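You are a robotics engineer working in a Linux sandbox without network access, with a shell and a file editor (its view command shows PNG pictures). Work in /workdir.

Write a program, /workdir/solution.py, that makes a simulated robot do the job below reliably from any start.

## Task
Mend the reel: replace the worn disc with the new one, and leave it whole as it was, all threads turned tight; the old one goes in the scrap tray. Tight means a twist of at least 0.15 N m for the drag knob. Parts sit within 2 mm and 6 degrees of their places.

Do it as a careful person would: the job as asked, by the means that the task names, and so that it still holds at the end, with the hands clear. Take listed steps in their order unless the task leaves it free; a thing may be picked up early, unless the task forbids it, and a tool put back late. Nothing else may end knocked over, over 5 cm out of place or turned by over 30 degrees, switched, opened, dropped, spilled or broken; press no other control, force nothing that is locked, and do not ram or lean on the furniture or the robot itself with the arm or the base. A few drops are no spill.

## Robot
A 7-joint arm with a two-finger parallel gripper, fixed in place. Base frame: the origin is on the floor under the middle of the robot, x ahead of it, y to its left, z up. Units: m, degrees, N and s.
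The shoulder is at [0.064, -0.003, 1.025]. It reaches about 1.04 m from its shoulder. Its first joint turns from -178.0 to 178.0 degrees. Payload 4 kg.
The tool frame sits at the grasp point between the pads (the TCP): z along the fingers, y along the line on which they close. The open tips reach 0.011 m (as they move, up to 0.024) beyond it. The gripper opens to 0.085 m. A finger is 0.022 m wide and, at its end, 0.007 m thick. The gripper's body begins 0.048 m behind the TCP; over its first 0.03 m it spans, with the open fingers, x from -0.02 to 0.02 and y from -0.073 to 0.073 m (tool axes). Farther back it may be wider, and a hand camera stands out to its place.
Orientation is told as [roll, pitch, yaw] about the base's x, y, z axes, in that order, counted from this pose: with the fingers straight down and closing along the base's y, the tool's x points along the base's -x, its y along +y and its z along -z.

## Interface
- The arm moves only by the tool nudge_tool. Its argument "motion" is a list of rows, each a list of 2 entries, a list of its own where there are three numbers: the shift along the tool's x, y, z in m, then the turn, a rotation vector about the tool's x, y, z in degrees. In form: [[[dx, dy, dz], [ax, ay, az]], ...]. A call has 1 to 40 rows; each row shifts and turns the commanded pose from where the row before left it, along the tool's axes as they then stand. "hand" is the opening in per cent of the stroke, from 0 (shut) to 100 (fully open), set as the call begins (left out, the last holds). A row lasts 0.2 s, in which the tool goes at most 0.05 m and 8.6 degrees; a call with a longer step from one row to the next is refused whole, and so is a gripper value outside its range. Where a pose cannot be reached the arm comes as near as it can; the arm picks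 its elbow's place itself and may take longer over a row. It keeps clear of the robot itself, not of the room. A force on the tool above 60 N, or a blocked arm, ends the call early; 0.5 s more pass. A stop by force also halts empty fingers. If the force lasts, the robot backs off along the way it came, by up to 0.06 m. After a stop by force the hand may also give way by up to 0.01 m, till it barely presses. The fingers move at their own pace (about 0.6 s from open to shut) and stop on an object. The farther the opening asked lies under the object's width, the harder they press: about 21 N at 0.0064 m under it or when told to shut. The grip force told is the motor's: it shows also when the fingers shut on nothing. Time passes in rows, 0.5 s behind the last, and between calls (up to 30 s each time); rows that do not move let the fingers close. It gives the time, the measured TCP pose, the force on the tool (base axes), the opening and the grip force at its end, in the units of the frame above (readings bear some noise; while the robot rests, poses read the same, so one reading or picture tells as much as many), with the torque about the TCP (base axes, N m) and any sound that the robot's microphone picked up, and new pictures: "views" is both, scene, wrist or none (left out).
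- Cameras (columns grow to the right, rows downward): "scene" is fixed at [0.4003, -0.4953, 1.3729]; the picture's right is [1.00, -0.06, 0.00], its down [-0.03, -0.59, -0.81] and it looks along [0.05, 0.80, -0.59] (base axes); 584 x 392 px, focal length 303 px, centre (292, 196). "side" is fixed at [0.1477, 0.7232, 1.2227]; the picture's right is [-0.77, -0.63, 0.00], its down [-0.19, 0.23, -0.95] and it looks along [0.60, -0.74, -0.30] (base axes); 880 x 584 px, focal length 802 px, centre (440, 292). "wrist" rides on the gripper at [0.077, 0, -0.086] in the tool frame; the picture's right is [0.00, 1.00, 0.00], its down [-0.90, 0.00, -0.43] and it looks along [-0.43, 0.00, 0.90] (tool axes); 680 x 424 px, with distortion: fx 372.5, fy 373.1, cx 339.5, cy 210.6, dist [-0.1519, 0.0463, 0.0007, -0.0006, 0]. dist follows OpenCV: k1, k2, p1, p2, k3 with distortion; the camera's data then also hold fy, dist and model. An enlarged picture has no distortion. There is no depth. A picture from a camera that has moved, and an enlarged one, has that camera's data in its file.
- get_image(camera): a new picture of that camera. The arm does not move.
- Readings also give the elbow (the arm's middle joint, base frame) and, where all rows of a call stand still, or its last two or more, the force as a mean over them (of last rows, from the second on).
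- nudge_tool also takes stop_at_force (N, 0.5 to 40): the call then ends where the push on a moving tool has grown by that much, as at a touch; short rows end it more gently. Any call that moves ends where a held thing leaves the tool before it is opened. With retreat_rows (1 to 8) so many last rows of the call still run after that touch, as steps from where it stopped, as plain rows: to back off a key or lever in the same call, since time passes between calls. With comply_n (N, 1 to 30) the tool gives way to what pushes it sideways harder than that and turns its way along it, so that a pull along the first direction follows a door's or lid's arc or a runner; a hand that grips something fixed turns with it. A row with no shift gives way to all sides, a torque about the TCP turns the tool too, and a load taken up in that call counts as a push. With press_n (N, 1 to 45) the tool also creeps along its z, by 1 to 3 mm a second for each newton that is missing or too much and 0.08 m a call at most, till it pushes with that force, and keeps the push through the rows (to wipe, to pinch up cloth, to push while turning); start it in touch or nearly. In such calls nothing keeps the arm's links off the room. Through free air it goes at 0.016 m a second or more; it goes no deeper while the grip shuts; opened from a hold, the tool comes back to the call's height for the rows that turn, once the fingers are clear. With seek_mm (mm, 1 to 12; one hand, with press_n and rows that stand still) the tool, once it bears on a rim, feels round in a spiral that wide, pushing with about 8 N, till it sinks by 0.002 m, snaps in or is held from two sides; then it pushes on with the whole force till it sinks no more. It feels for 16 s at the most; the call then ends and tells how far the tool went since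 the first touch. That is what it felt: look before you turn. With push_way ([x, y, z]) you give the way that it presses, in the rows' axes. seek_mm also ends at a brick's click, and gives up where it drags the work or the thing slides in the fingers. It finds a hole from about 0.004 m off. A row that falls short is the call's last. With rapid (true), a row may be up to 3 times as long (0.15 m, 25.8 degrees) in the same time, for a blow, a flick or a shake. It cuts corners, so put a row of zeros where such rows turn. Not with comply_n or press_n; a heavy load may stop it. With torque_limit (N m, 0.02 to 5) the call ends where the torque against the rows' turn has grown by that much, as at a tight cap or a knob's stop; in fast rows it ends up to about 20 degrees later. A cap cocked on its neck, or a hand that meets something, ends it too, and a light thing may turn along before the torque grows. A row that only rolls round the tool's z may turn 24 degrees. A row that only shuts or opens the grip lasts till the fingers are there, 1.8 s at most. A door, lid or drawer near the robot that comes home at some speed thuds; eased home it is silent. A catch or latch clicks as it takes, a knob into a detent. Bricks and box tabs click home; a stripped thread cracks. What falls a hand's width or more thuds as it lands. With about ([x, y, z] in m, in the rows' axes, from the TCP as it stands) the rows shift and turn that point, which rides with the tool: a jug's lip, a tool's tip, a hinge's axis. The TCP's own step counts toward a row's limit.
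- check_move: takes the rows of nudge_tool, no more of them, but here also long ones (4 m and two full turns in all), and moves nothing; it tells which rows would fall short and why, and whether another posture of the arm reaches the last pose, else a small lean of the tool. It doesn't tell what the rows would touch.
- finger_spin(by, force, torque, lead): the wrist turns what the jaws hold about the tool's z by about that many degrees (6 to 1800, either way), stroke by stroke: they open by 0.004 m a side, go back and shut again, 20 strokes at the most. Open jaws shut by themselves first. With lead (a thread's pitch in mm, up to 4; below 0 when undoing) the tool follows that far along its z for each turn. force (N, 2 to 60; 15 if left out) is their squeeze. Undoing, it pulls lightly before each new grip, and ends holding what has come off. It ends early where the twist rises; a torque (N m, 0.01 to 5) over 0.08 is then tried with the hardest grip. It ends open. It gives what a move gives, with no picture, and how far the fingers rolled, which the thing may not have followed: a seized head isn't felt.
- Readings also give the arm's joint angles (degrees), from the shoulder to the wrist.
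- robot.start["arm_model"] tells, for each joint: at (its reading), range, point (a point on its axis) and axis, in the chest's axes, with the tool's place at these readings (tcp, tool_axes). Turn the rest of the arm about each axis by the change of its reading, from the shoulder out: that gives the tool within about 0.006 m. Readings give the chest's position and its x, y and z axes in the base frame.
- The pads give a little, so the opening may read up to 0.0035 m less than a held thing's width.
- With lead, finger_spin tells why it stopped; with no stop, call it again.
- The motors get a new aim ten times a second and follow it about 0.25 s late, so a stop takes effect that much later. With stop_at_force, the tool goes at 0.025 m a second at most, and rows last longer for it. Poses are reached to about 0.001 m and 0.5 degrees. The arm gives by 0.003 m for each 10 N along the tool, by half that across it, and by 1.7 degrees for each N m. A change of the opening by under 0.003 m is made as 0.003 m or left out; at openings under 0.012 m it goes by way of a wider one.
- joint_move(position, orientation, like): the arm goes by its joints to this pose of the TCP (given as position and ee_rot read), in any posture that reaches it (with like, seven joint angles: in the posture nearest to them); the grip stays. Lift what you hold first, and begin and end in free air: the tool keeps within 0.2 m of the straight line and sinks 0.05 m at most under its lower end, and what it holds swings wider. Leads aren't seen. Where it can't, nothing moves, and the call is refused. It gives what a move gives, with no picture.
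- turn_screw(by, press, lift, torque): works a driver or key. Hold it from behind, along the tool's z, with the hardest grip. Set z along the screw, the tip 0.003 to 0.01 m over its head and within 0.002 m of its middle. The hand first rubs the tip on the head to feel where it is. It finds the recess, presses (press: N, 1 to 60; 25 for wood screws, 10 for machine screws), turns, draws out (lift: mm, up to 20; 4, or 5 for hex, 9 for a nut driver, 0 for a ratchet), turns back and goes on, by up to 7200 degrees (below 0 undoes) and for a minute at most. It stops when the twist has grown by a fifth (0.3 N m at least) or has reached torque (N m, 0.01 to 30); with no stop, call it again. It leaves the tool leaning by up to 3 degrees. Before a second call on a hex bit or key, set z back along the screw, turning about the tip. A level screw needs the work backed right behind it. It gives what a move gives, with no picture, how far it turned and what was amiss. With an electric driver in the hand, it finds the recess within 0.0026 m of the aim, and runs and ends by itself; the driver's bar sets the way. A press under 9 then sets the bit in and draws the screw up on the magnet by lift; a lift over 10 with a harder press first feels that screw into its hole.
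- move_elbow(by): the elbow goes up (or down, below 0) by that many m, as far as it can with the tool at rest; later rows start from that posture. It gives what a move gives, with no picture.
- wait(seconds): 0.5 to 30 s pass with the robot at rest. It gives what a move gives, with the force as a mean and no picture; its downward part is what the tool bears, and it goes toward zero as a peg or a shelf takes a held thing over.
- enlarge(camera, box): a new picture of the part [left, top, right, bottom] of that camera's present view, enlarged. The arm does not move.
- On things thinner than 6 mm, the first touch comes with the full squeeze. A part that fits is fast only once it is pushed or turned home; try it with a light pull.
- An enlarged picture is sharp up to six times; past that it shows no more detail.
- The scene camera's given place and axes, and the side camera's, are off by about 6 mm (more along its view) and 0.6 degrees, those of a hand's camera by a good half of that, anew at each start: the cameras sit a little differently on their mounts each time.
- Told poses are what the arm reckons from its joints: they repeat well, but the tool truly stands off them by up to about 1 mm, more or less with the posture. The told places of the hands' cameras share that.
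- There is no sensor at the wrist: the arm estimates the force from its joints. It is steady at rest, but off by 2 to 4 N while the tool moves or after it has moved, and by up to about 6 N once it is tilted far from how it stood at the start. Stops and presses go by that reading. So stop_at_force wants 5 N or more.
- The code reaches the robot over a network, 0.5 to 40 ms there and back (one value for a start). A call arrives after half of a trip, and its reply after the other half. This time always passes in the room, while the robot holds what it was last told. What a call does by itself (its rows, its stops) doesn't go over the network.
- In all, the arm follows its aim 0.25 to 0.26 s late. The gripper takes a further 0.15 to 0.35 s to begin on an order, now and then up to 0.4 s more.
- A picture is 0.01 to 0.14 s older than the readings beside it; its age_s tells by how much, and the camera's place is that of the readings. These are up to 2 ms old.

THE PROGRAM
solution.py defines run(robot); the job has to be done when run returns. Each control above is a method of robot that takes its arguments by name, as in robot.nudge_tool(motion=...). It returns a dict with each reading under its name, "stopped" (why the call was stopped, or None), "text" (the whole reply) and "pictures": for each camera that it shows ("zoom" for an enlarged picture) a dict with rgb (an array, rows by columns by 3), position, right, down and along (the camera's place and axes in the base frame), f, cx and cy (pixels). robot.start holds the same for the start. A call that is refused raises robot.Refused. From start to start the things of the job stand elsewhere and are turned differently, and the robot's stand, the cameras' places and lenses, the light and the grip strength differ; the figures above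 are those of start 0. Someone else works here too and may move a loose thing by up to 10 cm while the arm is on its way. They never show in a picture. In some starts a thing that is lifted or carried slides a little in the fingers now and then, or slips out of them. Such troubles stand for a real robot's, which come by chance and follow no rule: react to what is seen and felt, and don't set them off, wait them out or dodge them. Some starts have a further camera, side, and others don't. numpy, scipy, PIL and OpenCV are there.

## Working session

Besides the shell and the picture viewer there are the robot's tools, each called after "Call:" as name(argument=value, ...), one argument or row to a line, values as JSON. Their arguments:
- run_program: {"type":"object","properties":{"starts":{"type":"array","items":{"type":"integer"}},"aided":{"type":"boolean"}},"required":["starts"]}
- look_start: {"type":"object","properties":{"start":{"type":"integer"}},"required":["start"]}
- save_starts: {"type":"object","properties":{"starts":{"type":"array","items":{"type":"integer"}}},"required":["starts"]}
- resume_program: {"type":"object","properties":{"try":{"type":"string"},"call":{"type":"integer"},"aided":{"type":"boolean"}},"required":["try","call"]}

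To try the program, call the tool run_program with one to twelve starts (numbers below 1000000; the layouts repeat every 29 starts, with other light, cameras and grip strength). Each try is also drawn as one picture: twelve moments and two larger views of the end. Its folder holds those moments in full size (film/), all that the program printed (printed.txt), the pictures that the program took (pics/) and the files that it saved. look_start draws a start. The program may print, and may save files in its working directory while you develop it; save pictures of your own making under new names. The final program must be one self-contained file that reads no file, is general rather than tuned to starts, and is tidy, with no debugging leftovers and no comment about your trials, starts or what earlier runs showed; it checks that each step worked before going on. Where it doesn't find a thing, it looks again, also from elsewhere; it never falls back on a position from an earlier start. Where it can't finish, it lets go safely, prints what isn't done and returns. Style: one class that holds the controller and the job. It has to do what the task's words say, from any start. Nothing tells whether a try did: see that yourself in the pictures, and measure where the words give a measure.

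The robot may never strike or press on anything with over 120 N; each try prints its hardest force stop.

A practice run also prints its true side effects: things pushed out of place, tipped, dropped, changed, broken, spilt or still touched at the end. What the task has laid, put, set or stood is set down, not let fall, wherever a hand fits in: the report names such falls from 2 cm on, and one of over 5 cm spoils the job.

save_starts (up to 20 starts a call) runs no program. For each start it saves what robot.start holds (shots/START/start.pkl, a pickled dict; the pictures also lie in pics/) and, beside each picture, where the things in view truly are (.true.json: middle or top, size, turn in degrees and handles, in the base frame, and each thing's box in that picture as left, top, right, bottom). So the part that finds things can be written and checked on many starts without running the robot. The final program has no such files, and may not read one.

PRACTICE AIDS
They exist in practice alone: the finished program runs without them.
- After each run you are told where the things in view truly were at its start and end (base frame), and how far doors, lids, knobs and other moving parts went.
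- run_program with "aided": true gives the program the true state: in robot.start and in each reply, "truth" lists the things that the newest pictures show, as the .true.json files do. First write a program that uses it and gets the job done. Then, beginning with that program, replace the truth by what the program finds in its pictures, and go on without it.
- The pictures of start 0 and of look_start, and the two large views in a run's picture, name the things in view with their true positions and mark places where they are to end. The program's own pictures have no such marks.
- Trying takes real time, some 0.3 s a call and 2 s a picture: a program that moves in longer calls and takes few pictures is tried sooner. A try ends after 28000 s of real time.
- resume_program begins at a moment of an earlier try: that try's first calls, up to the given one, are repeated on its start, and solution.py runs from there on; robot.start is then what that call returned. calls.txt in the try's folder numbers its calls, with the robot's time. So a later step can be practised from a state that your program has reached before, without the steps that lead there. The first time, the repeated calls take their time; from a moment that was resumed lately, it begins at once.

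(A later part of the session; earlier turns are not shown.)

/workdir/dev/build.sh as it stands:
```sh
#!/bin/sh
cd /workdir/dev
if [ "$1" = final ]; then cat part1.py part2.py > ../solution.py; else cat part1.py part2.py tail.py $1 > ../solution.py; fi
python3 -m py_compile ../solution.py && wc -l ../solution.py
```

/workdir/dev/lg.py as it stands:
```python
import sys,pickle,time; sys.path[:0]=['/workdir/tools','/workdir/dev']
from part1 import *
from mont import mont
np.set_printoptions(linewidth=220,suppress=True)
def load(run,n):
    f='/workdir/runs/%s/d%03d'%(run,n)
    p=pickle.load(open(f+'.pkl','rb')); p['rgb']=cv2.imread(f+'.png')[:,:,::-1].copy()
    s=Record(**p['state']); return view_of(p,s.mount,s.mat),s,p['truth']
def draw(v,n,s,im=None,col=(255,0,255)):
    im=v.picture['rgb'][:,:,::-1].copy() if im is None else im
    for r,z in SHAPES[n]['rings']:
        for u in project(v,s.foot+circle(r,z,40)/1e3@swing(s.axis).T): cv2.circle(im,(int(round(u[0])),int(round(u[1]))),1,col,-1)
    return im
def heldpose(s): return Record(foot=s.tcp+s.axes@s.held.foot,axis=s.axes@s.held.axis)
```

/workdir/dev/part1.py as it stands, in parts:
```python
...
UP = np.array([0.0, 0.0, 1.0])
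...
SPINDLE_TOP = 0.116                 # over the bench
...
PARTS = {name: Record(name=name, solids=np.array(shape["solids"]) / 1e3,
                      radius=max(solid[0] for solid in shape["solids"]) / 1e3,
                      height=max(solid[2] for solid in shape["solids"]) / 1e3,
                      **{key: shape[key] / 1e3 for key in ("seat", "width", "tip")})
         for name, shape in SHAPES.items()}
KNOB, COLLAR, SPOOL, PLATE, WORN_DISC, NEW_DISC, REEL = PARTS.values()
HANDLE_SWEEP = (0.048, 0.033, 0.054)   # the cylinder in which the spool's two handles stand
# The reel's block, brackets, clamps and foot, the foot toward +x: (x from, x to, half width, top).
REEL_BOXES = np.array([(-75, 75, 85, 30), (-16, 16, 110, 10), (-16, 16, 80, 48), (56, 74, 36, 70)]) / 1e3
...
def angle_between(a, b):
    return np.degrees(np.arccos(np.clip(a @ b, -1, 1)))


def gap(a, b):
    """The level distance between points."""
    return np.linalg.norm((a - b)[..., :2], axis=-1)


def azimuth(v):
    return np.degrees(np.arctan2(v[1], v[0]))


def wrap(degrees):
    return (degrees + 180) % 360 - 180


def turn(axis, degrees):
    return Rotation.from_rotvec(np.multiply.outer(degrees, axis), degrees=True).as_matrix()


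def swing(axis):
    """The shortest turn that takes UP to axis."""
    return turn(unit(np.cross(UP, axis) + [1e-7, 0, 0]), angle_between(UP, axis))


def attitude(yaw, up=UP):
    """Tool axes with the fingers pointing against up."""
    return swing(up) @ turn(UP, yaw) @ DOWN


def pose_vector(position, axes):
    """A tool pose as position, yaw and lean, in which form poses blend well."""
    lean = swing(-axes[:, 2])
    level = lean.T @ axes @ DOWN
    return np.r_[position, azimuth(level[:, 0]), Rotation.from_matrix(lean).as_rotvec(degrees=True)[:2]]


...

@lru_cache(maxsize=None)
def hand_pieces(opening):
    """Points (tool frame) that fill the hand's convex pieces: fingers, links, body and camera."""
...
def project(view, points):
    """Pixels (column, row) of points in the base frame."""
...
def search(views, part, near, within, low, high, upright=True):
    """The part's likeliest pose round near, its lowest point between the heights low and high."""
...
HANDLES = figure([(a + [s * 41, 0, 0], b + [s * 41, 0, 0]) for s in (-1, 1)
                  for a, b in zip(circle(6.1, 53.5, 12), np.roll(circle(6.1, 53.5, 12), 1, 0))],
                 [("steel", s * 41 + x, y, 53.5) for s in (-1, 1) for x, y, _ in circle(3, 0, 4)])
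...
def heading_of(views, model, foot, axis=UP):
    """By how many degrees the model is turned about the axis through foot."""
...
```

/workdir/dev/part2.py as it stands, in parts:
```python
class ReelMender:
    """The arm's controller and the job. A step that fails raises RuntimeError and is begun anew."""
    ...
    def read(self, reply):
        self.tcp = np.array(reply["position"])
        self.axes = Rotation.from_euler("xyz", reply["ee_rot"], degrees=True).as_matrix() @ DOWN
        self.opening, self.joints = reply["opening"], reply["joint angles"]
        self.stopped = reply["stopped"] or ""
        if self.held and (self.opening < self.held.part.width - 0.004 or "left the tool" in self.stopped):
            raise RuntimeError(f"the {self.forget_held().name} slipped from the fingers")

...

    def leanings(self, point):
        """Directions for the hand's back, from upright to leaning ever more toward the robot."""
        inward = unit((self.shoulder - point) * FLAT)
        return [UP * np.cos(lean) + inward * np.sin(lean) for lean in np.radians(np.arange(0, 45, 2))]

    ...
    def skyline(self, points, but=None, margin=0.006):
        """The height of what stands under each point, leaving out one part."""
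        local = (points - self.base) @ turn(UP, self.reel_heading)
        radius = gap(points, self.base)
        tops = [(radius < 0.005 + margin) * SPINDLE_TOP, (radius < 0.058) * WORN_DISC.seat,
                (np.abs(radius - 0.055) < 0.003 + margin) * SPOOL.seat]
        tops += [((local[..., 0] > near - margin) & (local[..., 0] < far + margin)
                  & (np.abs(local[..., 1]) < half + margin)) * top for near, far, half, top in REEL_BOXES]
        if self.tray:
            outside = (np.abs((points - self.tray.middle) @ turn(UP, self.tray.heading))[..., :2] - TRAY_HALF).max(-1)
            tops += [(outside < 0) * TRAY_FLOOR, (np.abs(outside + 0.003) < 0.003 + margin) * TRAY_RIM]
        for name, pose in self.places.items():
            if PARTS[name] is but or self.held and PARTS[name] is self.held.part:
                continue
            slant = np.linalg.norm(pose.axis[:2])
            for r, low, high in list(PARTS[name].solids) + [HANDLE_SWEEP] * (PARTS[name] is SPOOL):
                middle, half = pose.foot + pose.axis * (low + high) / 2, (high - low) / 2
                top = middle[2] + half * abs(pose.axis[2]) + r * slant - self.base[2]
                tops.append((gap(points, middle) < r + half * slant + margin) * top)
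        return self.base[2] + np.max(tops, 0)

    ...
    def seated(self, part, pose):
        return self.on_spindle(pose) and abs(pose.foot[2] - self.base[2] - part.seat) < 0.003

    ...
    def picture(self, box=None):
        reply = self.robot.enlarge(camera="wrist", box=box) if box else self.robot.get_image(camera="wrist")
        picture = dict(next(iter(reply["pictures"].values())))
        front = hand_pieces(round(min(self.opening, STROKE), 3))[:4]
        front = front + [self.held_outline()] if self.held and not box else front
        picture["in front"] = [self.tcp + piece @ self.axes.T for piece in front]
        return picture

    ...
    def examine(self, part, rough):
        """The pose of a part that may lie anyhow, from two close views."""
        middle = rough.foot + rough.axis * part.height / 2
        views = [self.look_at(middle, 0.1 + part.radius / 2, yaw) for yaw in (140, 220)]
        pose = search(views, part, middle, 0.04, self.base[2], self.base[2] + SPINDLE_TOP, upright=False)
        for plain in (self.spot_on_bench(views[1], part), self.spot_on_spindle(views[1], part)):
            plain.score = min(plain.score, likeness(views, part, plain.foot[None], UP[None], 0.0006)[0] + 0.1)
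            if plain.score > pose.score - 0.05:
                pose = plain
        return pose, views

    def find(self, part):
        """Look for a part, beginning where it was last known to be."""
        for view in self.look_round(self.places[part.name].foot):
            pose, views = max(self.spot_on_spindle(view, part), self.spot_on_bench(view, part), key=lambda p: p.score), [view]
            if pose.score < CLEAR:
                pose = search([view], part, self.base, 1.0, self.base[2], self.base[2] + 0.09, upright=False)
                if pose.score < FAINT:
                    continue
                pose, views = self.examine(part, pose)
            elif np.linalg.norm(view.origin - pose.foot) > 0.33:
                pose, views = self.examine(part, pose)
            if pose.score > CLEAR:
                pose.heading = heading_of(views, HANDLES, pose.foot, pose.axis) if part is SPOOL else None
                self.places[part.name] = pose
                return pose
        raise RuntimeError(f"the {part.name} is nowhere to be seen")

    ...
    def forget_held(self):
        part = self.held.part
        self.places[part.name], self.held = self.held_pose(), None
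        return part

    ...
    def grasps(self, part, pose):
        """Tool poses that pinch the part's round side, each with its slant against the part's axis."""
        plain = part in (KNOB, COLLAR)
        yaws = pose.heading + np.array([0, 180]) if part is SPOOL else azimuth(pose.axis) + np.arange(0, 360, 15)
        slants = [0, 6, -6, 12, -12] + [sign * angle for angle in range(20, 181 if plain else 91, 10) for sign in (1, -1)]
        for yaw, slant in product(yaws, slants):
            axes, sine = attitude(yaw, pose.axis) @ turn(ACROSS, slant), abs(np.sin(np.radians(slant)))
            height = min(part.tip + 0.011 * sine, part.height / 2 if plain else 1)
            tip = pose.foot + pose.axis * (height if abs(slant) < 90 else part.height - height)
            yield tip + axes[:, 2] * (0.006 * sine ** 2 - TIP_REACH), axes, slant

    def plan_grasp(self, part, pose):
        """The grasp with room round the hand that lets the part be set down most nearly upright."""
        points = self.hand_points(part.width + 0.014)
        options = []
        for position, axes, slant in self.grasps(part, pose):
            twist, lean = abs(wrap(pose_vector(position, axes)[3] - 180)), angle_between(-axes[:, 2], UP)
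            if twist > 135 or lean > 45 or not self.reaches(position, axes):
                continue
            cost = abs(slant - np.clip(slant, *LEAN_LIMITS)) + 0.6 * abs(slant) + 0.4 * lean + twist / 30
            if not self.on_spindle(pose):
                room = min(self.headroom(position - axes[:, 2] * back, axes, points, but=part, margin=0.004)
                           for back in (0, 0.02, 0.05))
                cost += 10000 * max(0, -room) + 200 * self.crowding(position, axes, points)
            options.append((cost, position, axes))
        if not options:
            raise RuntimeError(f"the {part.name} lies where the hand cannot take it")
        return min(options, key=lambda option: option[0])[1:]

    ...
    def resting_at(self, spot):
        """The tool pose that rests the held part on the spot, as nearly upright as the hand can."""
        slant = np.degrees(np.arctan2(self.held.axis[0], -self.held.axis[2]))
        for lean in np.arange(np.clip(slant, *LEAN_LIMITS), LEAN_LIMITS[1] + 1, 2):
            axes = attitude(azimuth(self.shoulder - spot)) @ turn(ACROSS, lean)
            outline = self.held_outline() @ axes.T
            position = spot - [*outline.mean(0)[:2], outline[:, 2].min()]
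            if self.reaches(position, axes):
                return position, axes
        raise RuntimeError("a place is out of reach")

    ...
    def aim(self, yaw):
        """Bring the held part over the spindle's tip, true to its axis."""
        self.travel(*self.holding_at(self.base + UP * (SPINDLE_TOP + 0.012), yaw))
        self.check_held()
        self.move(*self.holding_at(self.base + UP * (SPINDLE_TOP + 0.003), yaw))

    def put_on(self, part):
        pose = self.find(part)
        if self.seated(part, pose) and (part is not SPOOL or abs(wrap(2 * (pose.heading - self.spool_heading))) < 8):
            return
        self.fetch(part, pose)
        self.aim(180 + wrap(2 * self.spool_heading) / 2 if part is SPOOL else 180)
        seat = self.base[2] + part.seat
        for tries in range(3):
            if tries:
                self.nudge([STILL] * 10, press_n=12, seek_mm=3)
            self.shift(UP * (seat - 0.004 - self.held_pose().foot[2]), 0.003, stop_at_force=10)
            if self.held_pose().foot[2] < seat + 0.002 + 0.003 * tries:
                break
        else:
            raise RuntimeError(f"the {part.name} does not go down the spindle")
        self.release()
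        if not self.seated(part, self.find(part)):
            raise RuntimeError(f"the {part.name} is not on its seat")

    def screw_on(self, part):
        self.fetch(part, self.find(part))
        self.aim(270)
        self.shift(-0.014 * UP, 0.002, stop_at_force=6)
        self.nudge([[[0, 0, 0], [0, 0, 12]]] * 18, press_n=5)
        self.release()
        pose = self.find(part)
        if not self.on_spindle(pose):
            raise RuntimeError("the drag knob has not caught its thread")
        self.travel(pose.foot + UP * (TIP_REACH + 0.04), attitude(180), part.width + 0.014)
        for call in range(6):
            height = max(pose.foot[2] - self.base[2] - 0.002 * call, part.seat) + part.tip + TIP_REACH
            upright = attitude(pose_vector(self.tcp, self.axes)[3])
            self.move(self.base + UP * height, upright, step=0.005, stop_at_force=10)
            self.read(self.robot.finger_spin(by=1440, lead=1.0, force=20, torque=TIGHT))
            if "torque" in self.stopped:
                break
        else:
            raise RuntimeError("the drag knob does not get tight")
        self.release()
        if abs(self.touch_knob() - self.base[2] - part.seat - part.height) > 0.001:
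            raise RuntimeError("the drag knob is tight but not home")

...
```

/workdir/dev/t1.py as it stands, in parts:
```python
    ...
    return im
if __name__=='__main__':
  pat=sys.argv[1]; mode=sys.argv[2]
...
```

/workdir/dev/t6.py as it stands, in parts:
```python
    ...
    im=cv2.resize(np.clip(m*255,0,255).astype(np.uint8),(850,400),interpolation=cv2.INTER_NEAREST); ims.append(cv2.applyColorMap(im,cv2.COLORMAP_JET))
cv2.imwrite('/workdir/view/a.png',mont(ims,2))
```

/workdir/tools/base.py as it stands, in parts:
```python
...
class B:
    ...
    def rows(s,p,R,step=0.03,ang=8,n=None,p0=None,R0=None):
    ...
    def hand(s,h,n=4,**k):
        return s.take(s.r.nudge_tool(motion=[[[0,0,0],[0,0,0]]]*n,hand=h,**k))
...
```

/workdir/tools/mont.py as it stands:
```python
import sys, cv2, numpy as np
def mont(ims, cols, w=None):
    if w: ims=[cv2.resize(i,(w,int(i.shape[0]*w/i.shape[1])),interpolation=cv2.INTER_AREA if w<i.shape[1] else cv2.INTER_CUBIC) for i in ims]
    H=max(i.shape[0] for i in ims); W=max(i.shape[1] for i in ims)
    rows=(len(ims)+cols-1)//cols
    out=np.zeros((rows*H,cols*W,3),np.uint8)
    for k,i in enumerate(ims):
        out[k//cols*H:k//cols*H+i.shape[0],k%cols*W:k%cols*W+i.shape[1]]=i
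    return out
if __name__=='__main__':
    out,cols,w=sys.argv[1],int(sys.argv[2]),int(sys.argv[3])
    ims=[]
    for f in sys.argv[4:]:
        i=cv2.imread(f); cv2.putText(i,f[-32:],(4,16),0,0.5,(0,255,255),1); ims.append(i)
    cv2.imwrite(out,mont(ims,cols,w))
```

```bash
cd /workdir/dev; cat > ed.py <<'E'
import re
class F:
    def __init__(s,n): s.n=n; s.s=open(n).read()
    def rep(s,a,b,c=1):
        assert s.s.count(a)>=1,('missing',a); assert c==0 or s.s.count(a)==c,('count',s.s.count(a),a); s.s=s.s.replace(a,b)
    def sub(s,name,new):
        m=re.search(r'    def %s\(self.*?(?=\n    def |\n    # ---|\n\ndef run)'%name,s.s,re.S)
        s.s=s.s[:m.start()]+new.strip('\n')+'\n'+s.s[m.end():]
    def fn(s,name,new):
        m=re.search(r'^def %s\(.*?(?=\n\n\n|\Z)'%name,s.s,re.S|re.M)
        s.s=s.s[:m.start()]+new.strip('\n')+s.s[m.end():]
    def save(s): open(s.n,'w').write(s.s)
E
python3 - <<'E'
from ed import F
f=F('part1.py')
f.rep("HANDLE_SWEEP = (0.048, 0.033, 0.054)   # the cylinder in which the spool's two handles stand\n","")
f.rep('''@lru_cache(maxsize=None)
def hand_pieces''','''def cylinders(part, pose):
    """The part's solids at a pose as (middle, radius, half height); the spool's include its two handles."""
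    solids = [((low + high) / 2 * UP, r, (high - low) / 2) for r, low, high in part.solids]
    if part is SPOOL and hasattr(pose, "heading"):
        solids += [(turn(UP, pose.heading) @ [x, 0, 0.0435], 0.0065, 0.0105) for x in (-0.041, 0.041)]
    elif part is SPOOL:
        solids.append((0.0435 * UP, 0.048, 0.0105))
    return [(pose.foot + swing(pose.axis) @ middle, r, half) for middle, r, half in solids]


@lru_cache(maxsize=None)
def hand_pieces''')
f.save()
f=F('part2.py')
f.rep('''            for r, low, high in list(PARTS[name].solids) + [HANDLE_SWEEP] * (PARTS[name] is SPOOL):
                middle, half = pose.foot + pose.axis * (low + high) / 2, (high - low) / 2
''','''            for middle, r, half in cylinders(PARTS[name], pose):
''')
f.rep('''                pose.heading = heading_of(views, HANDLES, pose.foot, pose.axis) if part is SPOOL else None
''','''                if part is SPOOL:
                    pose.heading = heading_of(views, HANDLES, pose.foot, pose.axis)
''')
f.rep("self.base[2], self.base[2] + 0.09, upright=False)","self.base[2], self.base[2] + SPINDLE_TOP, upright=False)")
f.rep('''    def leanings(self''','''    def facing(self, point):
        """The yaw that has the camera on the far side of the hand."""
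        return azimuth(self.shoulder - point)

    def leanings(self''')
f.rep("attitude(azimuth(self.shoulder - spot))","attitude(self.facing(spot))")
f.rep('''        yaws = pose.heading + np.array([0, 180]) if part is SPOOL else azimuth(pose.axis) + np.arange(0, 360, 15)
''','''        first = self.facing(pose.foot) if pose.axis[2] > 0.999 else azimuth(pose.axis)
        yaws = pose.heading + np.array([0, 180]) if part is SPOOL else first + np.arange(0, 360, 15)
''')
f.rep('''            twist, lean = abs(wrap(pose_vector(position, axes)[3] - 180)), angle_between(-axes[:, 2], UP)
''','''            twist = abs(wrap(pose_vector(position, axes)[3] - self.facing(position)))
            lean = angle_between(-axes[:, 2], UP)
''')
f.rep("if part is SPOOL else 180)","if part is SPOOL else self.facing(self.base))")
f.rep("self.aim(270)","self.aim(self.facing(self.base) + 90)")
f.rep("part.seat) < 0.003","part.seat) < 0.005")
f.save()
E
cat > drop.py <<'E'

# ======================= development only: deliberate drops =======================
import os
_rng = np.random.default_rng(int.from_bytes(os.urandom(4), 'little'))
_nudge = ReelMender.nudge
_count = {}
def _dropping(self, rows, opening=None, **options):
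    if self.held and len(rows) > 4 and sys._getframe(2).f_code.co_name == 'travel' and self.held.axis[2] < -0.99:
        f = sys._getframe(); names = []
        while f: names.append(f.f_code.co_name); f = f.f_back
        key = (self.held.part.name, 'take_off' in names)
        p, R, near = self.tcp.copy(), self.axes.copy(), []
        for k, (d, r) in enumerate(rows):
            p = p + R @ d; R = R @ Rotation.from_rotvec(r, degrees=True).as_matrix()
            if 0.015 < gap(p, self.base) < 0.11: near.append(k)
        if near and _count.get(key, 0) < DROPS and _rng.random() < 0.8:
            _count[key] = _count.get(key, 0) + 1
            k = max(int(_rng.choice(near)) - 1, 0)
            if k: _nudge(self, rows[:k])
            held, self.held = self.held, None
            _nudge(self, rows[k:k + 4], held.part.width + 0.006)
            self.held = held; self.forget_held()
            raise RuntimeError('DROP')
    return _nudge(self, rows, opening, **options)
ReelMender.nudge = _dropping
DROPS = 1
_print = print
def print(*a, **k):
    if k or 'DROP' not in str(a[0]): _print(*a, **k)
E
./build.sh drop.py
```

```text
1156 ../solution.py
```

Call:
run_program(
  starts=[27,28,29,30,31,32,33,34,35,36],
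  aided=true,
)

```text
start 27: the program ran to its end; ended at 282 s after 56 calls; force stops 0; side effects: none; picture: runs/012_start27/film.png
truly, at the start (base frame, m): new disc middle [0.566, -0.036, 0.739], turned 23.0 degrees; line spool middle [0.56, 0.15, 0.804], turned -90.0 degrees; drag collar middle [0.56, 0.15, 0.828], turned -90.0 degrees; drag knob middle [0.56, 0.15, 0.843], turned -90.0 degrees; scrap tray top [0.63, -0.18, 0.734], turned -90.0 degrees; scrap tray middle [0.63, -0.18, 0.741], turned -90.0 degrees
truly, at the end (base frame, m): new disc middle [0.566, -0.036, 0.739], turned 23.0 degrees; line spool middle [0.56, 0.15, 0.804], turned -90.0 degrees; drag collar middle [0.56, 0.15, 0.828], turned -90.0 degrees; drag knob middle [0.432, 0.185, 0.739], turned 34.0 degrees; scrap tray top [0.63, -0.18, 0.734], turned -90.0 degrees
Setback in the step 'take off the drag knob': a place is out of reach.
Setback in the step 'take off the drag knob': a place is out of reach.
Setback in the step 'take off the drag knob': a place is out of reach.
Setback in the step 'take off the drag knob': a place is out of reach.
Setback in the step 'take off the drag knob': a place is out of reach.
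Not done: take off the drag knob; take off the drag collar; take off the line spool; take off the ratchet plate; put the worn disc in the tray; put on the new disc; put on the ratchet plate; put on the line spool; put on the drag collar; screw the drag knob tight.

start 28: the program ran to its end; ended at 438 s after 132 calls; force stops 0; side effects: none; picture: runs/012_start28/film.png
truly, at the start (base frame, m): new disc middle [0.486, -0.002, 0.739], turned 40.0 degrees; ratchet plate middle [0.61, 0.2, 0.778], turned -90.0 degrees; line spool middle [0.61, 0.2, 0.804], turned -90.0 degrees; drag collar middle [0.61, 0.2, 0.828], turned -90.0 degrees; drag knob middle [0.61, 0.2, 0.843], turned -90.0 degrees; scrap tray top [0.68, -0.13, 0.734], turned -90.0 degrees
truly, at the end (base frame, m): new disc middle [0.486, -0.002, 0.739], turned 40.0 degrees; ratchet plate middle [0.61, 0.2, 0.778], turned -90.0 degrees; line spool middle [0.61, 0.2, 0.804], turned -90.0 degrees; drag collar middle [0.61, 0.2, 0.828], turned -90.0 degrees; drag knob middle [0.585, 0.221, 0.827], turned -44.0 degrees; scrap tray top [0.68, -0.13, 0.734], turned -90.0 degrees; scrap tray middle [0.68, -0.13, 0.741], turned -90.0 degrees
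Setback in the step 'take off the drag knob': a place is out of reach.
Setback in the step 'take off the drag knob': a place is out of reach.
Setback in the step 'take off the drag knob': the arm did not get where it should.
Setback in the step 'take off the drag knob': a place is out of reach.
Setback in the step 'take off the drag knob': a place is out of reach.
Not done: take off the drag knob; take off the drag collar; take off the line spool; take off the ratchet plate; put the worn disc in the tray; put on the new disc; put on the ratchet plate; put on the line spool; put on the drag collar; screw the drag knob tight.

start 29: the program ran to its end; ended at 719 s after 266 calls; force stops 0; side effects: none; picture: runs/012_start29/film.png
truly, at the start (base frame, m): new disc middle [0.646, 0.012, 0.739], turned -160.0 degrees; ratchet plate middle [0.71, 0.15, 0.778], turned -90.0 degrees; line spool middle [0.71, 0.15, 0.804], turned -90.0 degrees; drag collar middle [0.71, 0.15, 0.828], turned -90.0 degrees; drag knob middle [0.71, 0.15, 0.843], turned -90.0 degrees; scrap tray top [0.687, -0.12, 0.734], turned 177.0 degrees
truly, at the end (base frame, m): new disc middle [0.646, 0.012, 0.739], turned -160.0 degrees; ratchet plate middle [0.71, 0.15, 0.778], turned -90.0 degrees; line spool middle [0.71, 0.15, 0.804], turned -90.0 degrees; drag collar middle [0.489, 0.063, 0.743], turned 18.0 degrees; drag knob middle [0.608, 0.229, 0.739], turned 36.0 degrees; scrap tray top [0.687, -0.12, 0.734], turned 177.0 degrees; scrap tray middle [0.687, -0.12, 0.741], turned 177.0 degrees
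Setback in the step 'take off the drag collar': the drag collar is nowhere to be seen.
Setback in the step 'take off the drag collar': the drag collar is nowhere to be seen.
Setback in the step 'take off the drag collar': the drag collar is nowhere to be seen.
Setback in the step 'take off the drag collar': the drag collar is nowhere to be seen.
Setback in the step 'take off the drag collar': the drag collar is nowhere to be seen.
Not done: take off the drag collar; take off the line spool; take off the ratchet plate; put the worn disc in the tray; put on the new disc; put on the ratchet plate; put on the line spool; put on the drag collar; screw the drag knob tight.

start 30: the program ran to its end; ended at 514 s after 173 calls; force stops 0; side effects: none; picture: runs/012_start30/film.png
truly, at the start (base frame, m): new disc middle [0.678, 0.027, 0.739], turned -80.0 degrees; ratchet plate middle [0.61, 0.2, 0.778], turned -90.0 degrees; line spool middle [0.61, 0.2, 0.804], turned -90.0 degrees; drag collar middle [0.61, 0.2, 0.828], turned -90.0 degrees; drag knob middle [0.61, 0.2, 0.843], turned -90.0 degrees; scrap tray top [0.68, -0.13, 0.734], turned -90.0 degrees
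truly, at the end (base frame, m): new disc middle [0.678, 0.027, 0.739], turned -80.0 degrees; ratchet plate middle [0.61, 0.2, 0.778], turned -90.0 degrees; line spool middle [0.61, 0.2, 0.804], turned -90.0 degrees; drag collar middle [0.535, 0.38, 0.743], turned 74.0 degrees; drag knob middle [0.461, 0.229, 0.739], turned -94.0 degrees; scrap tray top [0.68, -0.13, 0.734], turned -90.0 degrees
Setback in the step 'take off the drag collar': a place is out of reach.
Setback in the step 'take off the drag collar': a place is out of reach.
Setback in the step 'take off the drag collar': a place is out of reach.
Setback in the step 'take off the drag collar': a place is out of reach.
Setback in the step 'take off the drag collar': a place is out of reach.
Not done: take off the drag collar; take off the line spool; take off the ratchet plate; put the worn disc in the tray; put on the new disc; put on the ratchet plate; put on the line spool; put on the drag collar; screw the drag knob tight.

start 31: the program ran to its end; ended at 428 s after 121 calls; force stops 0; side effects: none; picture: runs/012_start31/film.png
truly, at the start (base frame, m): new disc middle [0.697, -0.062, 0.739], turned -86.0 degrees; ratchet plate middle [0.66, 0.15, 0.778], turned -90.0 degrees; line spool middle [0.66, 0.15, 0.804], turned -90.0 degrees; drag collar middle [0.66, 0.15, 0.828], turned -90.0 degrees; drag knob middle [0.66, 0.15, 0.843], turned -90.0 degrees; scrap tray top [0.73, -0.18, 0.734], turned -90.0 degrees; scrap tray middle [0.73, -0.18, 0.741], turned -90.0 degrees
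truly, at the end (base frame, m): new disc middle [0.697, -0.062, 0.739], turned -86.0 degrees; ratchet plate middle [0.66, 0.15, 0.778], turned -90.0 degrees; line spool middle [0.66, 0.15, 0.804], turned -90.0 degrees; drag collar middle [0.66, 0.15, 0.828], turned -90.0 degrees; drag knob middle [0.525, 0.219, 0.747], turned 116.0 degrees; scrap tray top [0.73, -0.18, 0.734], turned -90.0 degrees
Setback in the step 'take off the drag knob': a place is out of reach.
Setback in the step 'take off the drag knob': a place is out of reach.
Setback in the step 'take off the drag knob': a place is out of reach.
Setback in the step 'take off the drag knob': a place is out of reach.
Setback in the step 'take off the drag knob': a place is out of reach.
Not done: take off the drag knob; take off the drag collar; take off the line spool; take off the ratchet plate; put the worn disc in the tray; put on the new disc; put on the ratchet plate; put on the line spool; put on the drag collar; screw the drag knob tight.

start 32: the program ran to its end; ended at 410 s after 126 calls; force stops 0; side effects: fr knob on the floor; picture: runs/012_start32/film.png
truly, at the start (base frame, m): new disc middle [0.492, -0.04, 0.739], turned -54.0 degrees; ratchet plate middle [0.56, 0.15, 0.778], turned -90.0 degrees; line spool middle [0.56, 0.15, 0.804], turned -90.0 degrees; drag collar middle [0.56, 0.15, 0.828], turned -90.0 degrees; drag knob middle [0.56, 0.15, 0.843], turned -90.0 degrees; worn disc middle [0.56, 0.15, 0.775], turned -90.0 degrees; scrap tray top [0.63, -0.18, 0.734], turned -90.0 degrees; leaflet middle [0.843, 0.153, 0.863], turned -82.0 degrees
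truly, at the end (base frame, m): new disc middle [0.492, -0.04, 0.739], turned -54.0 degrees; ratchet plate middle [0.56, 0.15, 0.778], turned -90.0 degrees; line spool middle [0.56, 0.15, 0.804], turned -90.0 degrees; drag collar middle [0.56, 0.15, 0.828], turned -90.0 degrees; drag knob middle [0.21, 0.26, 0.009], turned 94.0 degrees; worn disc middle [0.56, 0.15, 0.775], turned -90.0 degrees; scrap tray top [0.63, -0.18, 0.734], turned -90.0 degrees; scrap tray middle [0.63, -0.18, 0.741], turned -90.0 degrees
Setback in the step 'take off the drag knob': a place is out of reach.
Setback in the step 'take off the drag knob': a place is out of reach.
Setback in the step 'take off the drag knob': a place is out of reach.
Setback in the step 'take off the drag knob': a place is out of reach.
Setback in the step 'take off the drag knob': a place is out of reach.
Not done: take off the drag knob; take off the drag collar; take off the line spool; take off the ratchet plate; put the worn disc in the tray; put on the new disc; put on the ratchet plate; put on the line spool; put on the drag collar; screw the drag knob tight.

start 33: the program ran to its end; ended at 515 s after 154 calls; force stops 0; side effects: none; picture: runs/012_start33/film.png
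truly, at the start (base frame, m): new disc middle [0.703, -0.091, 0.739], turned 8.0 degrees; ratchet plate middle [0.71, 0.1, 0.778], turned -90.0 degrees; line spool middle [0.71, 0.1, 0.804], turned -90.0 degrees; drag collar middle [0.71, 0.1, 0.828], turned -90.0 degrees; drag knob middle [0.71, 0.1, 0.843], turned -90.0 degrees; scrap tray top [0.78, -0.23, 0.734], turned -90.0 degrees
truly, at the end (base frame, m): new disc middle [0.703, -0.091, 0.739], turned 8.0 degrees; ratchet plate middle [0.71, 0.1, 0.778], turned -90.0 degrees; line spool middle [0.71, 0.1, 0.804], turned -90.0 degrees; drag collar middle [0.71, 0.1, 0.828], turned -90.0 degrees; drag knob middle [0.665, 0.66, 0.747], turned -147.0 degrees; scrap tray top [0.78, -0.23, 0.734], turned -90.0 degrees
Setback in the step 'take off the drag knob': a place is out of reach.
Setback in the step 'take off the drag knob': a place is out of reach.
Setback in the step 'take off the drag knob': a place is out of reach.
Setback in the step 'take off the drag knob': a place is out of reach.
Setback in the step 'take off the drag knob': a place is out of reach.
Not done: take off the drag knob; take off the drag collar; take off the line spool; take off the ratchet plate; put the worn disc in the tray; put on the new disc; put on the ratchet plate; put on the line spool; put on the drag collar; screw the drag knob tight.

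start 34: the program ran to its end; ended at 414 s after 116 calls; force stops 0; side effects: none; picture: runs/012_start34/film.png
truly, at the start (base frame, m): new disc middle [0.548, 0.052, 0.739], turned 128.0 degrees; line spool middle [0.66, 0.2, 0.804], turned -90.0 degrees; drag collar middle [0.66, 0.2, 0.828], turned -90.0 degrees; drag knob middle [0.66, 0.2, 0.843], turned -90.0 degrees; scrap tray top [0.73, -0.13, 0.734], turned -90.0 degrees
truly, at the end (base frame, m): 
Setback in the step 'take off the line spool': the line spool lies where the hand cannot take it.
Setback in the step 'take off the line spool': the line spool lies where the hand cannot take it.
Setback in the step 'take off the line spool': the line spool lies where the hand cannot take it.
Setback in the step 'take off the line spool': the line spool lies where the hand cannot take it.
Setback in the step 'take off the line spool': the line spool lies where the hand cannot take it.
Not done: take off the line spool; take off the ratchet plate; put the worn disc in the tray; put on the new disc; put on the ratchet plate; put on the line spool; put on the drag collar; screw the drag knob tight.

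start 35: the program ran to its end; ended at 436 s after 133 calls; force stops 0; side effects: fr disc worn was dropped, not set down; picture: runs/012_start35/film.png
truly, at the start (base frame, m): new disc middle [0.745, -0.081, 0.739], turned -140.0 degrees; line spool middle [0.71, 0.1, 0.804], turned -90.0 degrees; drag collar middle [0.71, 0.1, 0.828], turned -90.0 degrees; drag knob middle [0.71, 0.1, 0.843], turned -90.0 degrees; scrap tray top [0.78, -0.23, 0.734], turned -90.0 degrees
truly, at the end (base frame, m): 
Setback in the step 'put the worn disc in the tray': the worn disc lies where the hand cannot take it.
Setback in the step 'put the worn disc in the tray': the worn disc lies where the hand cannot take it.
Setback in the step 'put the worn disc in the tray': the worn disc lies where the hand cannot take it.
Setback in the step 'put the worn disc in the tray': the worn disc lies where the hand cannot take it.
Setback in the step 'put the worn disc in the tray': the worn disc lies where the hand cannot take it.
Not done: put the worn disc in the tray; put on the new disc; put on the ratchet plate; put on the line spool; put on the drag collar; screw the drag knob tight.

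start 36: the program ran to its end; ended at 713 s after 261 calls; force stops 0; side effects: none; picture: runs/012_start36/film.png
truly, at the start (base frame, m): new disc middle [0.648, -0.071, 0.739], turned -28.0 degrees; line spool middle [0.71, 0.1, 0.804], turned -90.0 degrees; drag collar middle [0.71, 0.1, 0.828], turned -90.0 degrees; drag knob middle [0.71, 0.1, 0.843], turned -90.0 degrees; scrap tray top [0.78, -0.23, 0.734], turned -90.0 degrees
truly, at the end (base frame, m): new disc middle [0.648, -0.071, 0.739], turned -28.0 degrees; ratchet plate middle [0.711, 0.1, 0.778], turned -90.0 degrees; line spool middle [0.474, -0.066, 0.78], turned 62.0 degrees; drag collar middle [0.66, 0.27, 0.736], turned 41.0 degrees; drag knob middle [0.55, 0.149, 0.739], turned -89.0 degrees; worn disc middle [0.71, 0.1, 0.775], turned -90.0 degrees; scrap tray top [0.78, -0.23, 0.734], turned -90.0 degrees
Setback in the step 'take off the drag collar': the fingers met something on the way to the drag collar.
Setback in the step 'take off the drag collar': the fingers met something on the way to the drag collar.
Setback in the step 'take off the drag collar': the fingers met something on the way to the drag collar.
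Setback in the step 'take off the line spool': a place is out of reach.
Setback in the step 'take off the line spool': a place is out of reach.
Setback in the step 'take off the line spool': a place is out of reach.
Setback in the step 'take off the line spool': a place is out of reach.
Setback in the step 'take off the line spool': a place is out of reach.
Not done: take off the line spool; take off the ratchet plate; put the worn disc in the tray; put on the new disc; put on the ratchet plate; put on the line spool; put on the drag collar; screw the drag knob tight.
```

```bash
cd /workdir/runs; for s in 27 28 29 30 31 32 33 34 35 36; do echo == $s; grep -E '= find |= examine|!! (park|pick|find|aim)|plan_grasp|parking_spot' 012_start$s/log.txt | grep -A7 DROP | head -24 | cut -c1-175 | sed 's/   */ /g; s/RuntimeError//'; done | cut -c1-150
```

```text
== 27
 253.7 !! park ('DROP')
 259.3 !! find ('a place is out of reach')
 263.8 !! find ('a place is out of reach')
 268.2 !! find ('a place is out of reach')
 272.6 !! find ('a place is out of reach')
 277.3 !! find ('a place is out of reach')
== 28
 249.9 !! park ('DROP')
 263.4 = examine (foot[576.1, 243.9, 761.4] tilt88.9 s0.28,(view,view)) TRUE [0.585, 0.221, 0.827] z[0.807, 0.846] tilt90 yaw-44.0
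 275.7 = examine (foot[212.8, 172.7, 790.7] tilt59.5 s0.66,(view,view)) TRUE [0.585, 0.221, 0.827] z[0.807, 0.846] tilt90 yaw-44.0
 275.7 = find foot[212.8, 172.7, 790.7] tilt59.5 s0.66 TRUE [0.585, 0.221, 0.827] z[0.807, 0.846] tilt90 yaw-44.0
 275.7 = plan_grasp ([194.6, 178.5, 812.8],yl[-158.0, -16.0, -32.0]) 
 294.6 = examine (foot[616.6, -121.8, 766.1] tilt105.6 s0.40,(view,view)) TRUE [0.585, 0.221, 0.827] z[0.807, 0.846] tilt90 yaw-44.0
 300.8 !! find ('a place is out of reach')
 300.8 !! pick ('a place is out of reach')
== 29
 267.6 !! park ('DROP')
 273.8 = find foot[607.6, 230.1, 729.2] tilt0.0 s0.92 TRUE [0.608, 0.229, 0.739] z[0.73, 0.748] tilt0 yaw36.0
 275.7 = find foot[710.1, 149.5, 821.2] tilt0.0 s0.70 TRUE [0.71, 0.15, 0.828] z[0.822, 0.834] tilt0 yaw-90.0
 275.7 = plan_grasp ([710.1, 149.5, 846.2],yl[-167.0, 0.0, 0.0]) 
 283.0 = parking_spot [540.1, 119.5, 729.2] 
 286.3 !! park ('DROP')
 298.7 = examine (foot[491.1, 56.3, 743.1] tilt108.9 s0.28,(view,view)) TRUE [0.489, 0.063, 0.743] z[0.726, 0.761] tilt90 yaw18.0
 310.3 = examine (foot[485.7, 70.3, 737.4] tilt40.7 s0.25,(view,view)) TRUE [0.489, 0.063, 0.743] z[0.726, 0.761] tilt90 yaw18.0
 322.4 = examine (foot[491.9, 61.2, 753.4] tilt159.3 s0.26,(view,view)) TRUE [0.489, 0.063, 0.743] z[0.726, 0.761] tilt90 yaw18.0
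 335.0 = examine (foot[488.4, 56.7, 729.2] tilt0.0 s0.22,(view,view)) TRUE [0.489, 0.063, 0.743] z[0.726, 0.761] tilt90 yaw18.0
 348.9 = examine (foot[490.2, 57.7, 740.6] tilt131.5 s0.27,(view,view)) TRUE [0.489, 0.063, 0.743] z[0.726, 0.761] tilt90 yaw18.0
 362.1 = examine (foot[485.5, 66.2, 738.2] tilt158.6 s0.30,(view,view)) TRUE [0.489, 0.063, 0.743] z[0.726, 0.761] tilt90 yaw18.0
 374.6 = examine (foot[490.9, 56.2, 742.7] tilt113.9 s0.29,(view,view)) TRUE [0.489, 0.063, 0.743] z[0.726, 0.761] tilt90 yaw18.0
== 30
 251.4 !! park ('DROP')
 265.1 = examine (foot[583.3, 205.0, 833.6] tilt6.8 s0.91,(view,view)) TRUE [0.582, 0.205, 0.842] z[0.83, 0.853] tilt7 yaw-110.0
 265.1 = find foot[583.3, 205.0, 833.6] tilt6.8 s0.91 TRUE [0.582, 0.205, 0.842] z[0.83, 0.853] tilt7 yaw-110.0
 265.1 = plan_grasp ([580.6, 206.5, 859.4],yl[-165.0, -3.0, -6.0]) 
 274.9 = parking_spot [459.6, 230.0, 729.8] 
 284.4 = find foot[460.6, 229.3, 729.8] tilt0.0 s0.95 TRUE [0.461, 0.229, 0.739] z[0.73, 0.748] tilt0 yaw-94.0
 287.0 = find foot[609.6, 200.0, 820.9] tilt0.0 s0.67 TRUE [0.61, 0.2, 0.828] z[0.822, 0.834] tilt0 yaw-90.0
 287.0 = plan_grasp ([609.6, 200.0, 845.9],yl[-160.0, 0.0, 0.0]) 
--
 297.2 !! park ('DROP')
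 307.9 = examine (foot[527.1, 385.1, 743.4] tilt99.8 s0.33,(view,view)) TRUE [0.535, 0.38, 0.743] z[0.724, 0.762] tilt90 yaw74.0
 318.7 = examine (foot[525.0, 383.3, 740.4] tilt102.8 s0.38,(view,view)) TRUE [0.535, 0.38, 0.743] z[0.724, 0.762] tilt90 yaw74.0
 330.9 = examine (foot[525.2, 384.6, 740.7] tilt102.7 s0.38,(view,view)) TRUE [0.535, 0.38, 0.743] z[0.724, 0.762] tilt90 yaw74.0
 337.1 !! find ('a place is out of reach')
 350.0 = examine (foot[531.6, 378.7, 729.8] tilt0.0 s0.23,(view,view)) TRUE [0.535, 0.38, 0.743] z[0.724, 0.762] tilt90 yaw74.0
 360.9 = examine (foot[525.4, 384.7, 741.1] tilt101.3 s0.37,(view,view)) TRUE [0.535, 0.38, 0.743] z[0.724, 0.762] tilt90 yaw74.0
 373.0 = examine (foot[525.1, 385.1, 741.5] tilt103.6 s0.38,(view,view)) TRUE [0.535, 0.38, 0.743] z[0.724, 0.762] tilt90 yaw74.0
== 31
 268.9 !! park ('DROP')
 280.7 = examine (foot[347.4, 51.9, 832.0] tilt115.0 s0.38,(view,view)) TRUE [0.549, 0.172, 0.739] z[0.73, 0.748] tilt180 yaw-166.0
 292.1 = examine (foot[551.3, 169.3, 746.5] tilt149.6 s0.47,(view,view)) TRUE [0.549, 0.172, 0.739] z[0.73, 0.748] tilt180 yaw-166.0
 298.1 !! find ('a place is out of reach')
 312.3 = examine (foot[287.3, 49.4, 836.1] tilt43.9 s0.61,(view,view)) TRUE [0.549, 0.172, 0.739] z[0.73, 0.748] tilt180 yaw-166.0
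 312.3 = find foot[287.3, 49.4, 836.1] tilt43.9 s0.61 TRUE [0.549, 0.172, 0.739] z[0.73, 0.748] tilt180 yaw-166.0
 312.3 = plan_grasp ([283.3, 49.3, 862.9],yl[-180.0, -0.0, 6.0]) 
 327.5 = examine (foot[550.9, 175.2, 745.1] tilt149.8 s0.54,(view,view)) TRUE [0.549, 0.172, 0.739] z[0.73, 0.748] tilt180 yaw-166.0
== 32
 252.6 !! park ('DROP')
 265.4 = examine (foot[229.1, 153.6, 812.6] tilt57.8 s0.71,(view,view)) TRUE [0.21, 0.26, 0.009] z[0.0, 0.018] tilt180 yaw94.0
 265.4 = find foot[229.1, 153.6, 812.6] tilt57.8 s0.71 TRUE [0.21, 0.26, 0.009] z[0.0, 0.018] tilt180 yaw94.0
 265.4 = plan_grasp ([228.3, 153.6, 834.3],yl[-180.0, -0.0, 22.0]) 
 281.6 = examine (foot[589.7, -190.9, 747.9] tilt69.7 s0.52,(view,view)) TRUE [0.21, 0.26, 0.009] z[0.0, 0.018] tilt180 yaw94.0
 281.6 = find foot[589.7, -190.9, 747.9] tilt69.7 s0.52 TRUE [0.21, 0.26, 0.009] z[0.0, 0.018] tilt180 yaw94.0
 281.6 = plan_grasp ([570.6, -191.1, 769.8],yl[-180.0, 0.0, -30.0]) 
 293.8 = examine (foot[592.4, -216.1, 754.5] tilt69.9 s0.35,(view,view)) TRUE [0.21, 0.26, 0.009] z[0.0, 0.018] tilt180 yaw94.0
== 33
 265.9 !! park ('DROP')
 279.3 = examine (foot[712.7, 168.6, 770.8] tilt64.6 s0.37,(view,view)) TRUE [0.665, 0.66, 0.747] z[0.722, 0.771] tilt87 yaw-147.0
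 291.1 = examine (foot[363.5, 37.1, 768.8] tilt115.0 s0.34,(view,view)) TRUE [0.665, 0.66, 0.747] z[0.722, 0.771] tilt87 yaw-147.0
 304.2 = examine (foot[349.0, -37.9, 750.4] tilt108.0 s0.31,(view,view)) TRUE [0.665, 0.66, 0.747] z[0.722, 0.771] tilt87 yaw-147.0
 316.4 = examine (foot[342.5, -50.4, 793.7] tilt107.2 s0.35,(view,view)) TRUE [0.665, 0.66, 0.747] z[0.722, 0.771] tilt87 yaw-147.0
 322.5 !! find ('a place is out of reach')
 335.8 = examine (foot[712.4, 170.1, 772.5] tilt142.4 s0.34,(view,view)) TRUE [0.665, 0.66, 0.747] z[0.722, 0.771] tilt87 yaw-147.0
 347.5 = examine (foot[393.2, -4.1, 868.4] tilt106.4 s0.34,(view,view)) TRUE [0.665, 0.66, 0.747] z[0.722, 0.771] tilt87 yaw-147.0
== 34
 290.5 !! park ('DROP')
 300.2 = examine (foot[546.2, 376.6, 730.0] tilt0.0 s0.92,(view,view)) TRUE [0.66, 0.2, 0.828] z[0.822, 0.834] tilt0 yaw-90.0 OLD
 300.2 = find foot[546.2, 376.6, 730.0] tilt0.0 s0.92 TRUE [0.66, 0.2, 0.828] z[0.822, 0.834] tilt0 yaw-90.0 OLD
 304.8 = find foot[660.2, 199.1, 778.0] tilt0.0 s0.63 h0 TRUE [0.66, 0.2, 0.804] z[0.778, 0.831] tilt0 yaw-90.0 OLD
 304.8 = plan_grasp ([660.2, 199.1, 836.5],yl[180.0, 0.0, 0.0]) 
 313.3 = parking_spot [700.2, 29.1, 730.0] 
 315.5 !! park ('DROP')
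 327.0 = examine (foot[658.2, -44.9, 786.6] tilt157.9 s0.59,(view,view)) TRUE [0.66, 0.2, 0.804] z[0.778, 0.831] tilt0 yaw-90.0 OLD
 327.0 = find foot[658.2, -44.9, 786.6] tilt157.9 s0.59 h-10 TRUE [0.66, 0.2, 0.804] z[0.778, 0.831] tilt0 yaw-90.0 OLD
 327.0 !! plan_grasp ('the line spool lies where the hand cannot take it')
 327.0 !! pick ('the line spool lies where the hand cannot take it')
 340.5 = examine (foot[658.1, -45.1, 786.2] tilt156.4 s0.57,(view,view)) TRUE [0.66, 0.2, 0.804] z[0.778, 0.831] tilt0 yaw-90.0 OLD
 340.5 = find foot[658.1, -45.1, 786.2] tilt156.4 s0.57 h-23 TRUE [0.66, 0.2, 0.804] z[0.778, 0.831] tilt0 yaw-90.0 OLD
 340.5 !! plan_grasp ('the line spool lies where the hand cannot take it')
== 35
 287.4 !! park ('DROP')
 291.3 = find foot[660.6, 202.2, 731.2] tilt0.0 s0.93 TRUE [0.71, 0.1, 0.828] z[0.822, 0.834] tilt0 yaw-90.0 OLD
 293.2 = find foot[709.8, 99.0, 778.6] tilt0.0 s0.65 h-180 TRUE [0.71, 0.1, 0.804] z[0.778, 0.831] tilt0 yaw-90.0 OLD
 293.2 = plan_grasp ([709.8, 99.0, 837.1],yl[-180.0, 0.0, 0.0]) 
 302.3 = parking_spot [539.8, 19.0, 731.2] 
 304.8 !! park ('DROP')
 309.1 = find foot[582.2, 59.0, 731.2] tilt0.0 s0.78 h-180 TRUE [0.71, 0.1, 0.804] z[0.778, 0.831] tilt0 yaw-90.0 OLD
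 311.3 = find foot[709.8, 99.0, 772.1] tilt0.0 s0.67 
 311.3 = plan_grasp ([709.8, 99.0, 801.1],yl[-171.0, 0.0, 0.0]) 
 321.9 = parking_spot [649.8, -51.0, 731.2] 
 324.0 !! park ('DROP')
 328.3 = find foot[709.8, 99.0, 772.1] tilt0.0 s0.64 
 328.3 = plan_grasp ([709.8, 99.0, 801.1],yl[-171.0, 0.0, 0.0]) 
 338.4 = parking_spot [649.8, -51.0, 731.2] 
 347.5 = find foot[649.9, -50.7, 731.2] tilt0.0 s0.81 
 350.3 = find foot[709.8, 99.0, 768.4] tilt0.0 s0.66 
 350.3 = plan_grasp ([709.8, 99.0, 797.9],yl[-171.0, 0.0, 0.0]) 
 374.7 = examine (foot[741.1, -61.3, 752.9] tilt176.7 s0.78,(view,view)) 
== 36
 286.8 !! park ('DROP')
 296.5 = examine (foot[703.4, 135.4, 808.8] tilt1.2 s0.55,(view,view)) TRUE [0.703, 0.136, 0.816] z[0.81, 0.822] tilt180 yaw119.0
 296.5 = find foot[703.4, 135.4, 808.8] tilt1.2 s0.55 TRUE [0.703, 0.136, 0.816] z[0.81, 0.822] tilt180 yaw119.0
 296.5 = plan_grasp ([703.1, 135.8, 833.8],yl[147.0, -1.0, -1.0]) 
 304.9 !! pick ('the fingers met something on the way to the drag collar')
 315.5 = examine (foot[710.1, 99.2, 844.7] tilt0.0 s0.02,(view,view)) TRUE [0.703, 0.136, 0.816] z[0.81, 0.822] tilt180 yaw119.0
 325.7 = examine (foot[702.4, 134.9, 807.6] tilt2.1 s0.75,(view,view)) TRUE [0.703, 0.136, 0.816] z[0.81, 0.822] tilt180 yaw119.0
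 325.7 = find foot[702.4, 134.9, 807.6] tilt2.1 s0.75 TRUE [0.703, 0.136, 0.816] z[0.81, 0.822] tilt180 yaw119.0
--
 432.5 !! park ('DROP')
 446.8 = examine (foot[689.1, 53.1, 773.5] tilt70.2 s0.47,(view,view)) TRUE [0.474, -0.066, 0.78] z[0.714, 0.846] tilt90 yaw62.0
 461.0 = examine (foot[489.8, -76.4, 816.2] tilt57.4 s0.37,(view,view)) TRUE [0.474, -0.066, 0.78] z[0.714, 0.846] tilt90 yaw62.0
 474.6 = examine (foot[838.3, 107.8, 753.0] tilt89.1 s0.32,(view,view)) TRUE [0.474, -0.066, 0.78] z[0.714, 0.846] tilt90 yaw62.0
 481.5 !! find ('a place is out of reach')
 498.6 = examine (foot[683.9, 47.4, 759.2] tilt71.2 s0.45,(view,view)) TRUE [0.474, -0.066, 0.78] z[0.714, 0.846] tilt90 yaw62.0
 512.4 = examine (foot[488.5, -78.5, 816.7] tilt56.4 s0.34,(view,view)) TRUE [0.474, -0.066, 0.78] z[0.714, 0.846] tilt90 yaw62.0
 526.3 = examine (foot[933.8, 132.3, 826.6] tilt84.3 s0.27,(view,view)) TRUE [0.474, -0.066, 0.78] z[0.714, 0.846] tilt90 yaw62.0
```

```bash
cd /workdir/dev; cat > t10.py <<'E'
from lg import *
import glob
def after(run,k=0):
    L=open('/workdir/runs/%s/log.txt'%run).read().split('\n')
    i=[j for j,l in enumerate(L) if "RuntimeError('DROP')" in l and ('!! take_off' in l or '!! scrap' in l or '!! put_on' in l)][k]
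    return [int(l.split('pic d')[1]) for l in L[i:] if 'pic d' in l]
if __name__=='__main__':
  ims=[]
  for run,name,k,c in (('28','drag knob',-1,None),('29','drag collar',-1,None),('30','drag collar',-1,None),('31','drag knob',-1,None),('33','drag knob',-1,None),('36','line spool',-1,None),('34','line spool',-1,[.658,-.045,.76]),('35','worn disc',-1,[.741,-.061,.745])):
    run='012_start'+run; ns=after(run,k)[:16]; got=[]
    for n in ns:
        v,s,t=load(run,n)
        if c is None and name not in t: continue
        C=np.array(c or t[name]['centre']); u=project(v,C); d=np.linalg.norm(v.origin-C)
        if 30<u[0]<650 and 30<u[1]<390 and v.shown[int(u[1]),int(u[0])]:
            h=int(PARTS[name].radius*1.9/d*372); im=cv2.getRectSubPix(v.picture['rgb'][:,:,::-1].copy(),(2*h,2*h),(float(u[0]),float(u[1])))
            im=cv2.resize(im,(220,220),interpolation=cv2.INTER_CUBIC); cv2.putText(im,'%s %d'%(run[-2:],n),(3,14),0,.5,(0,255,255),1); got.append(im)
    ims+=(got+[np.zeros((220,220,3),np.uint8)]*4)[:4]
  cv2.imwrite('/workdir/view/a.png',mont(ims,8))
E
python3 t10.py
```

```text
(no output)
```

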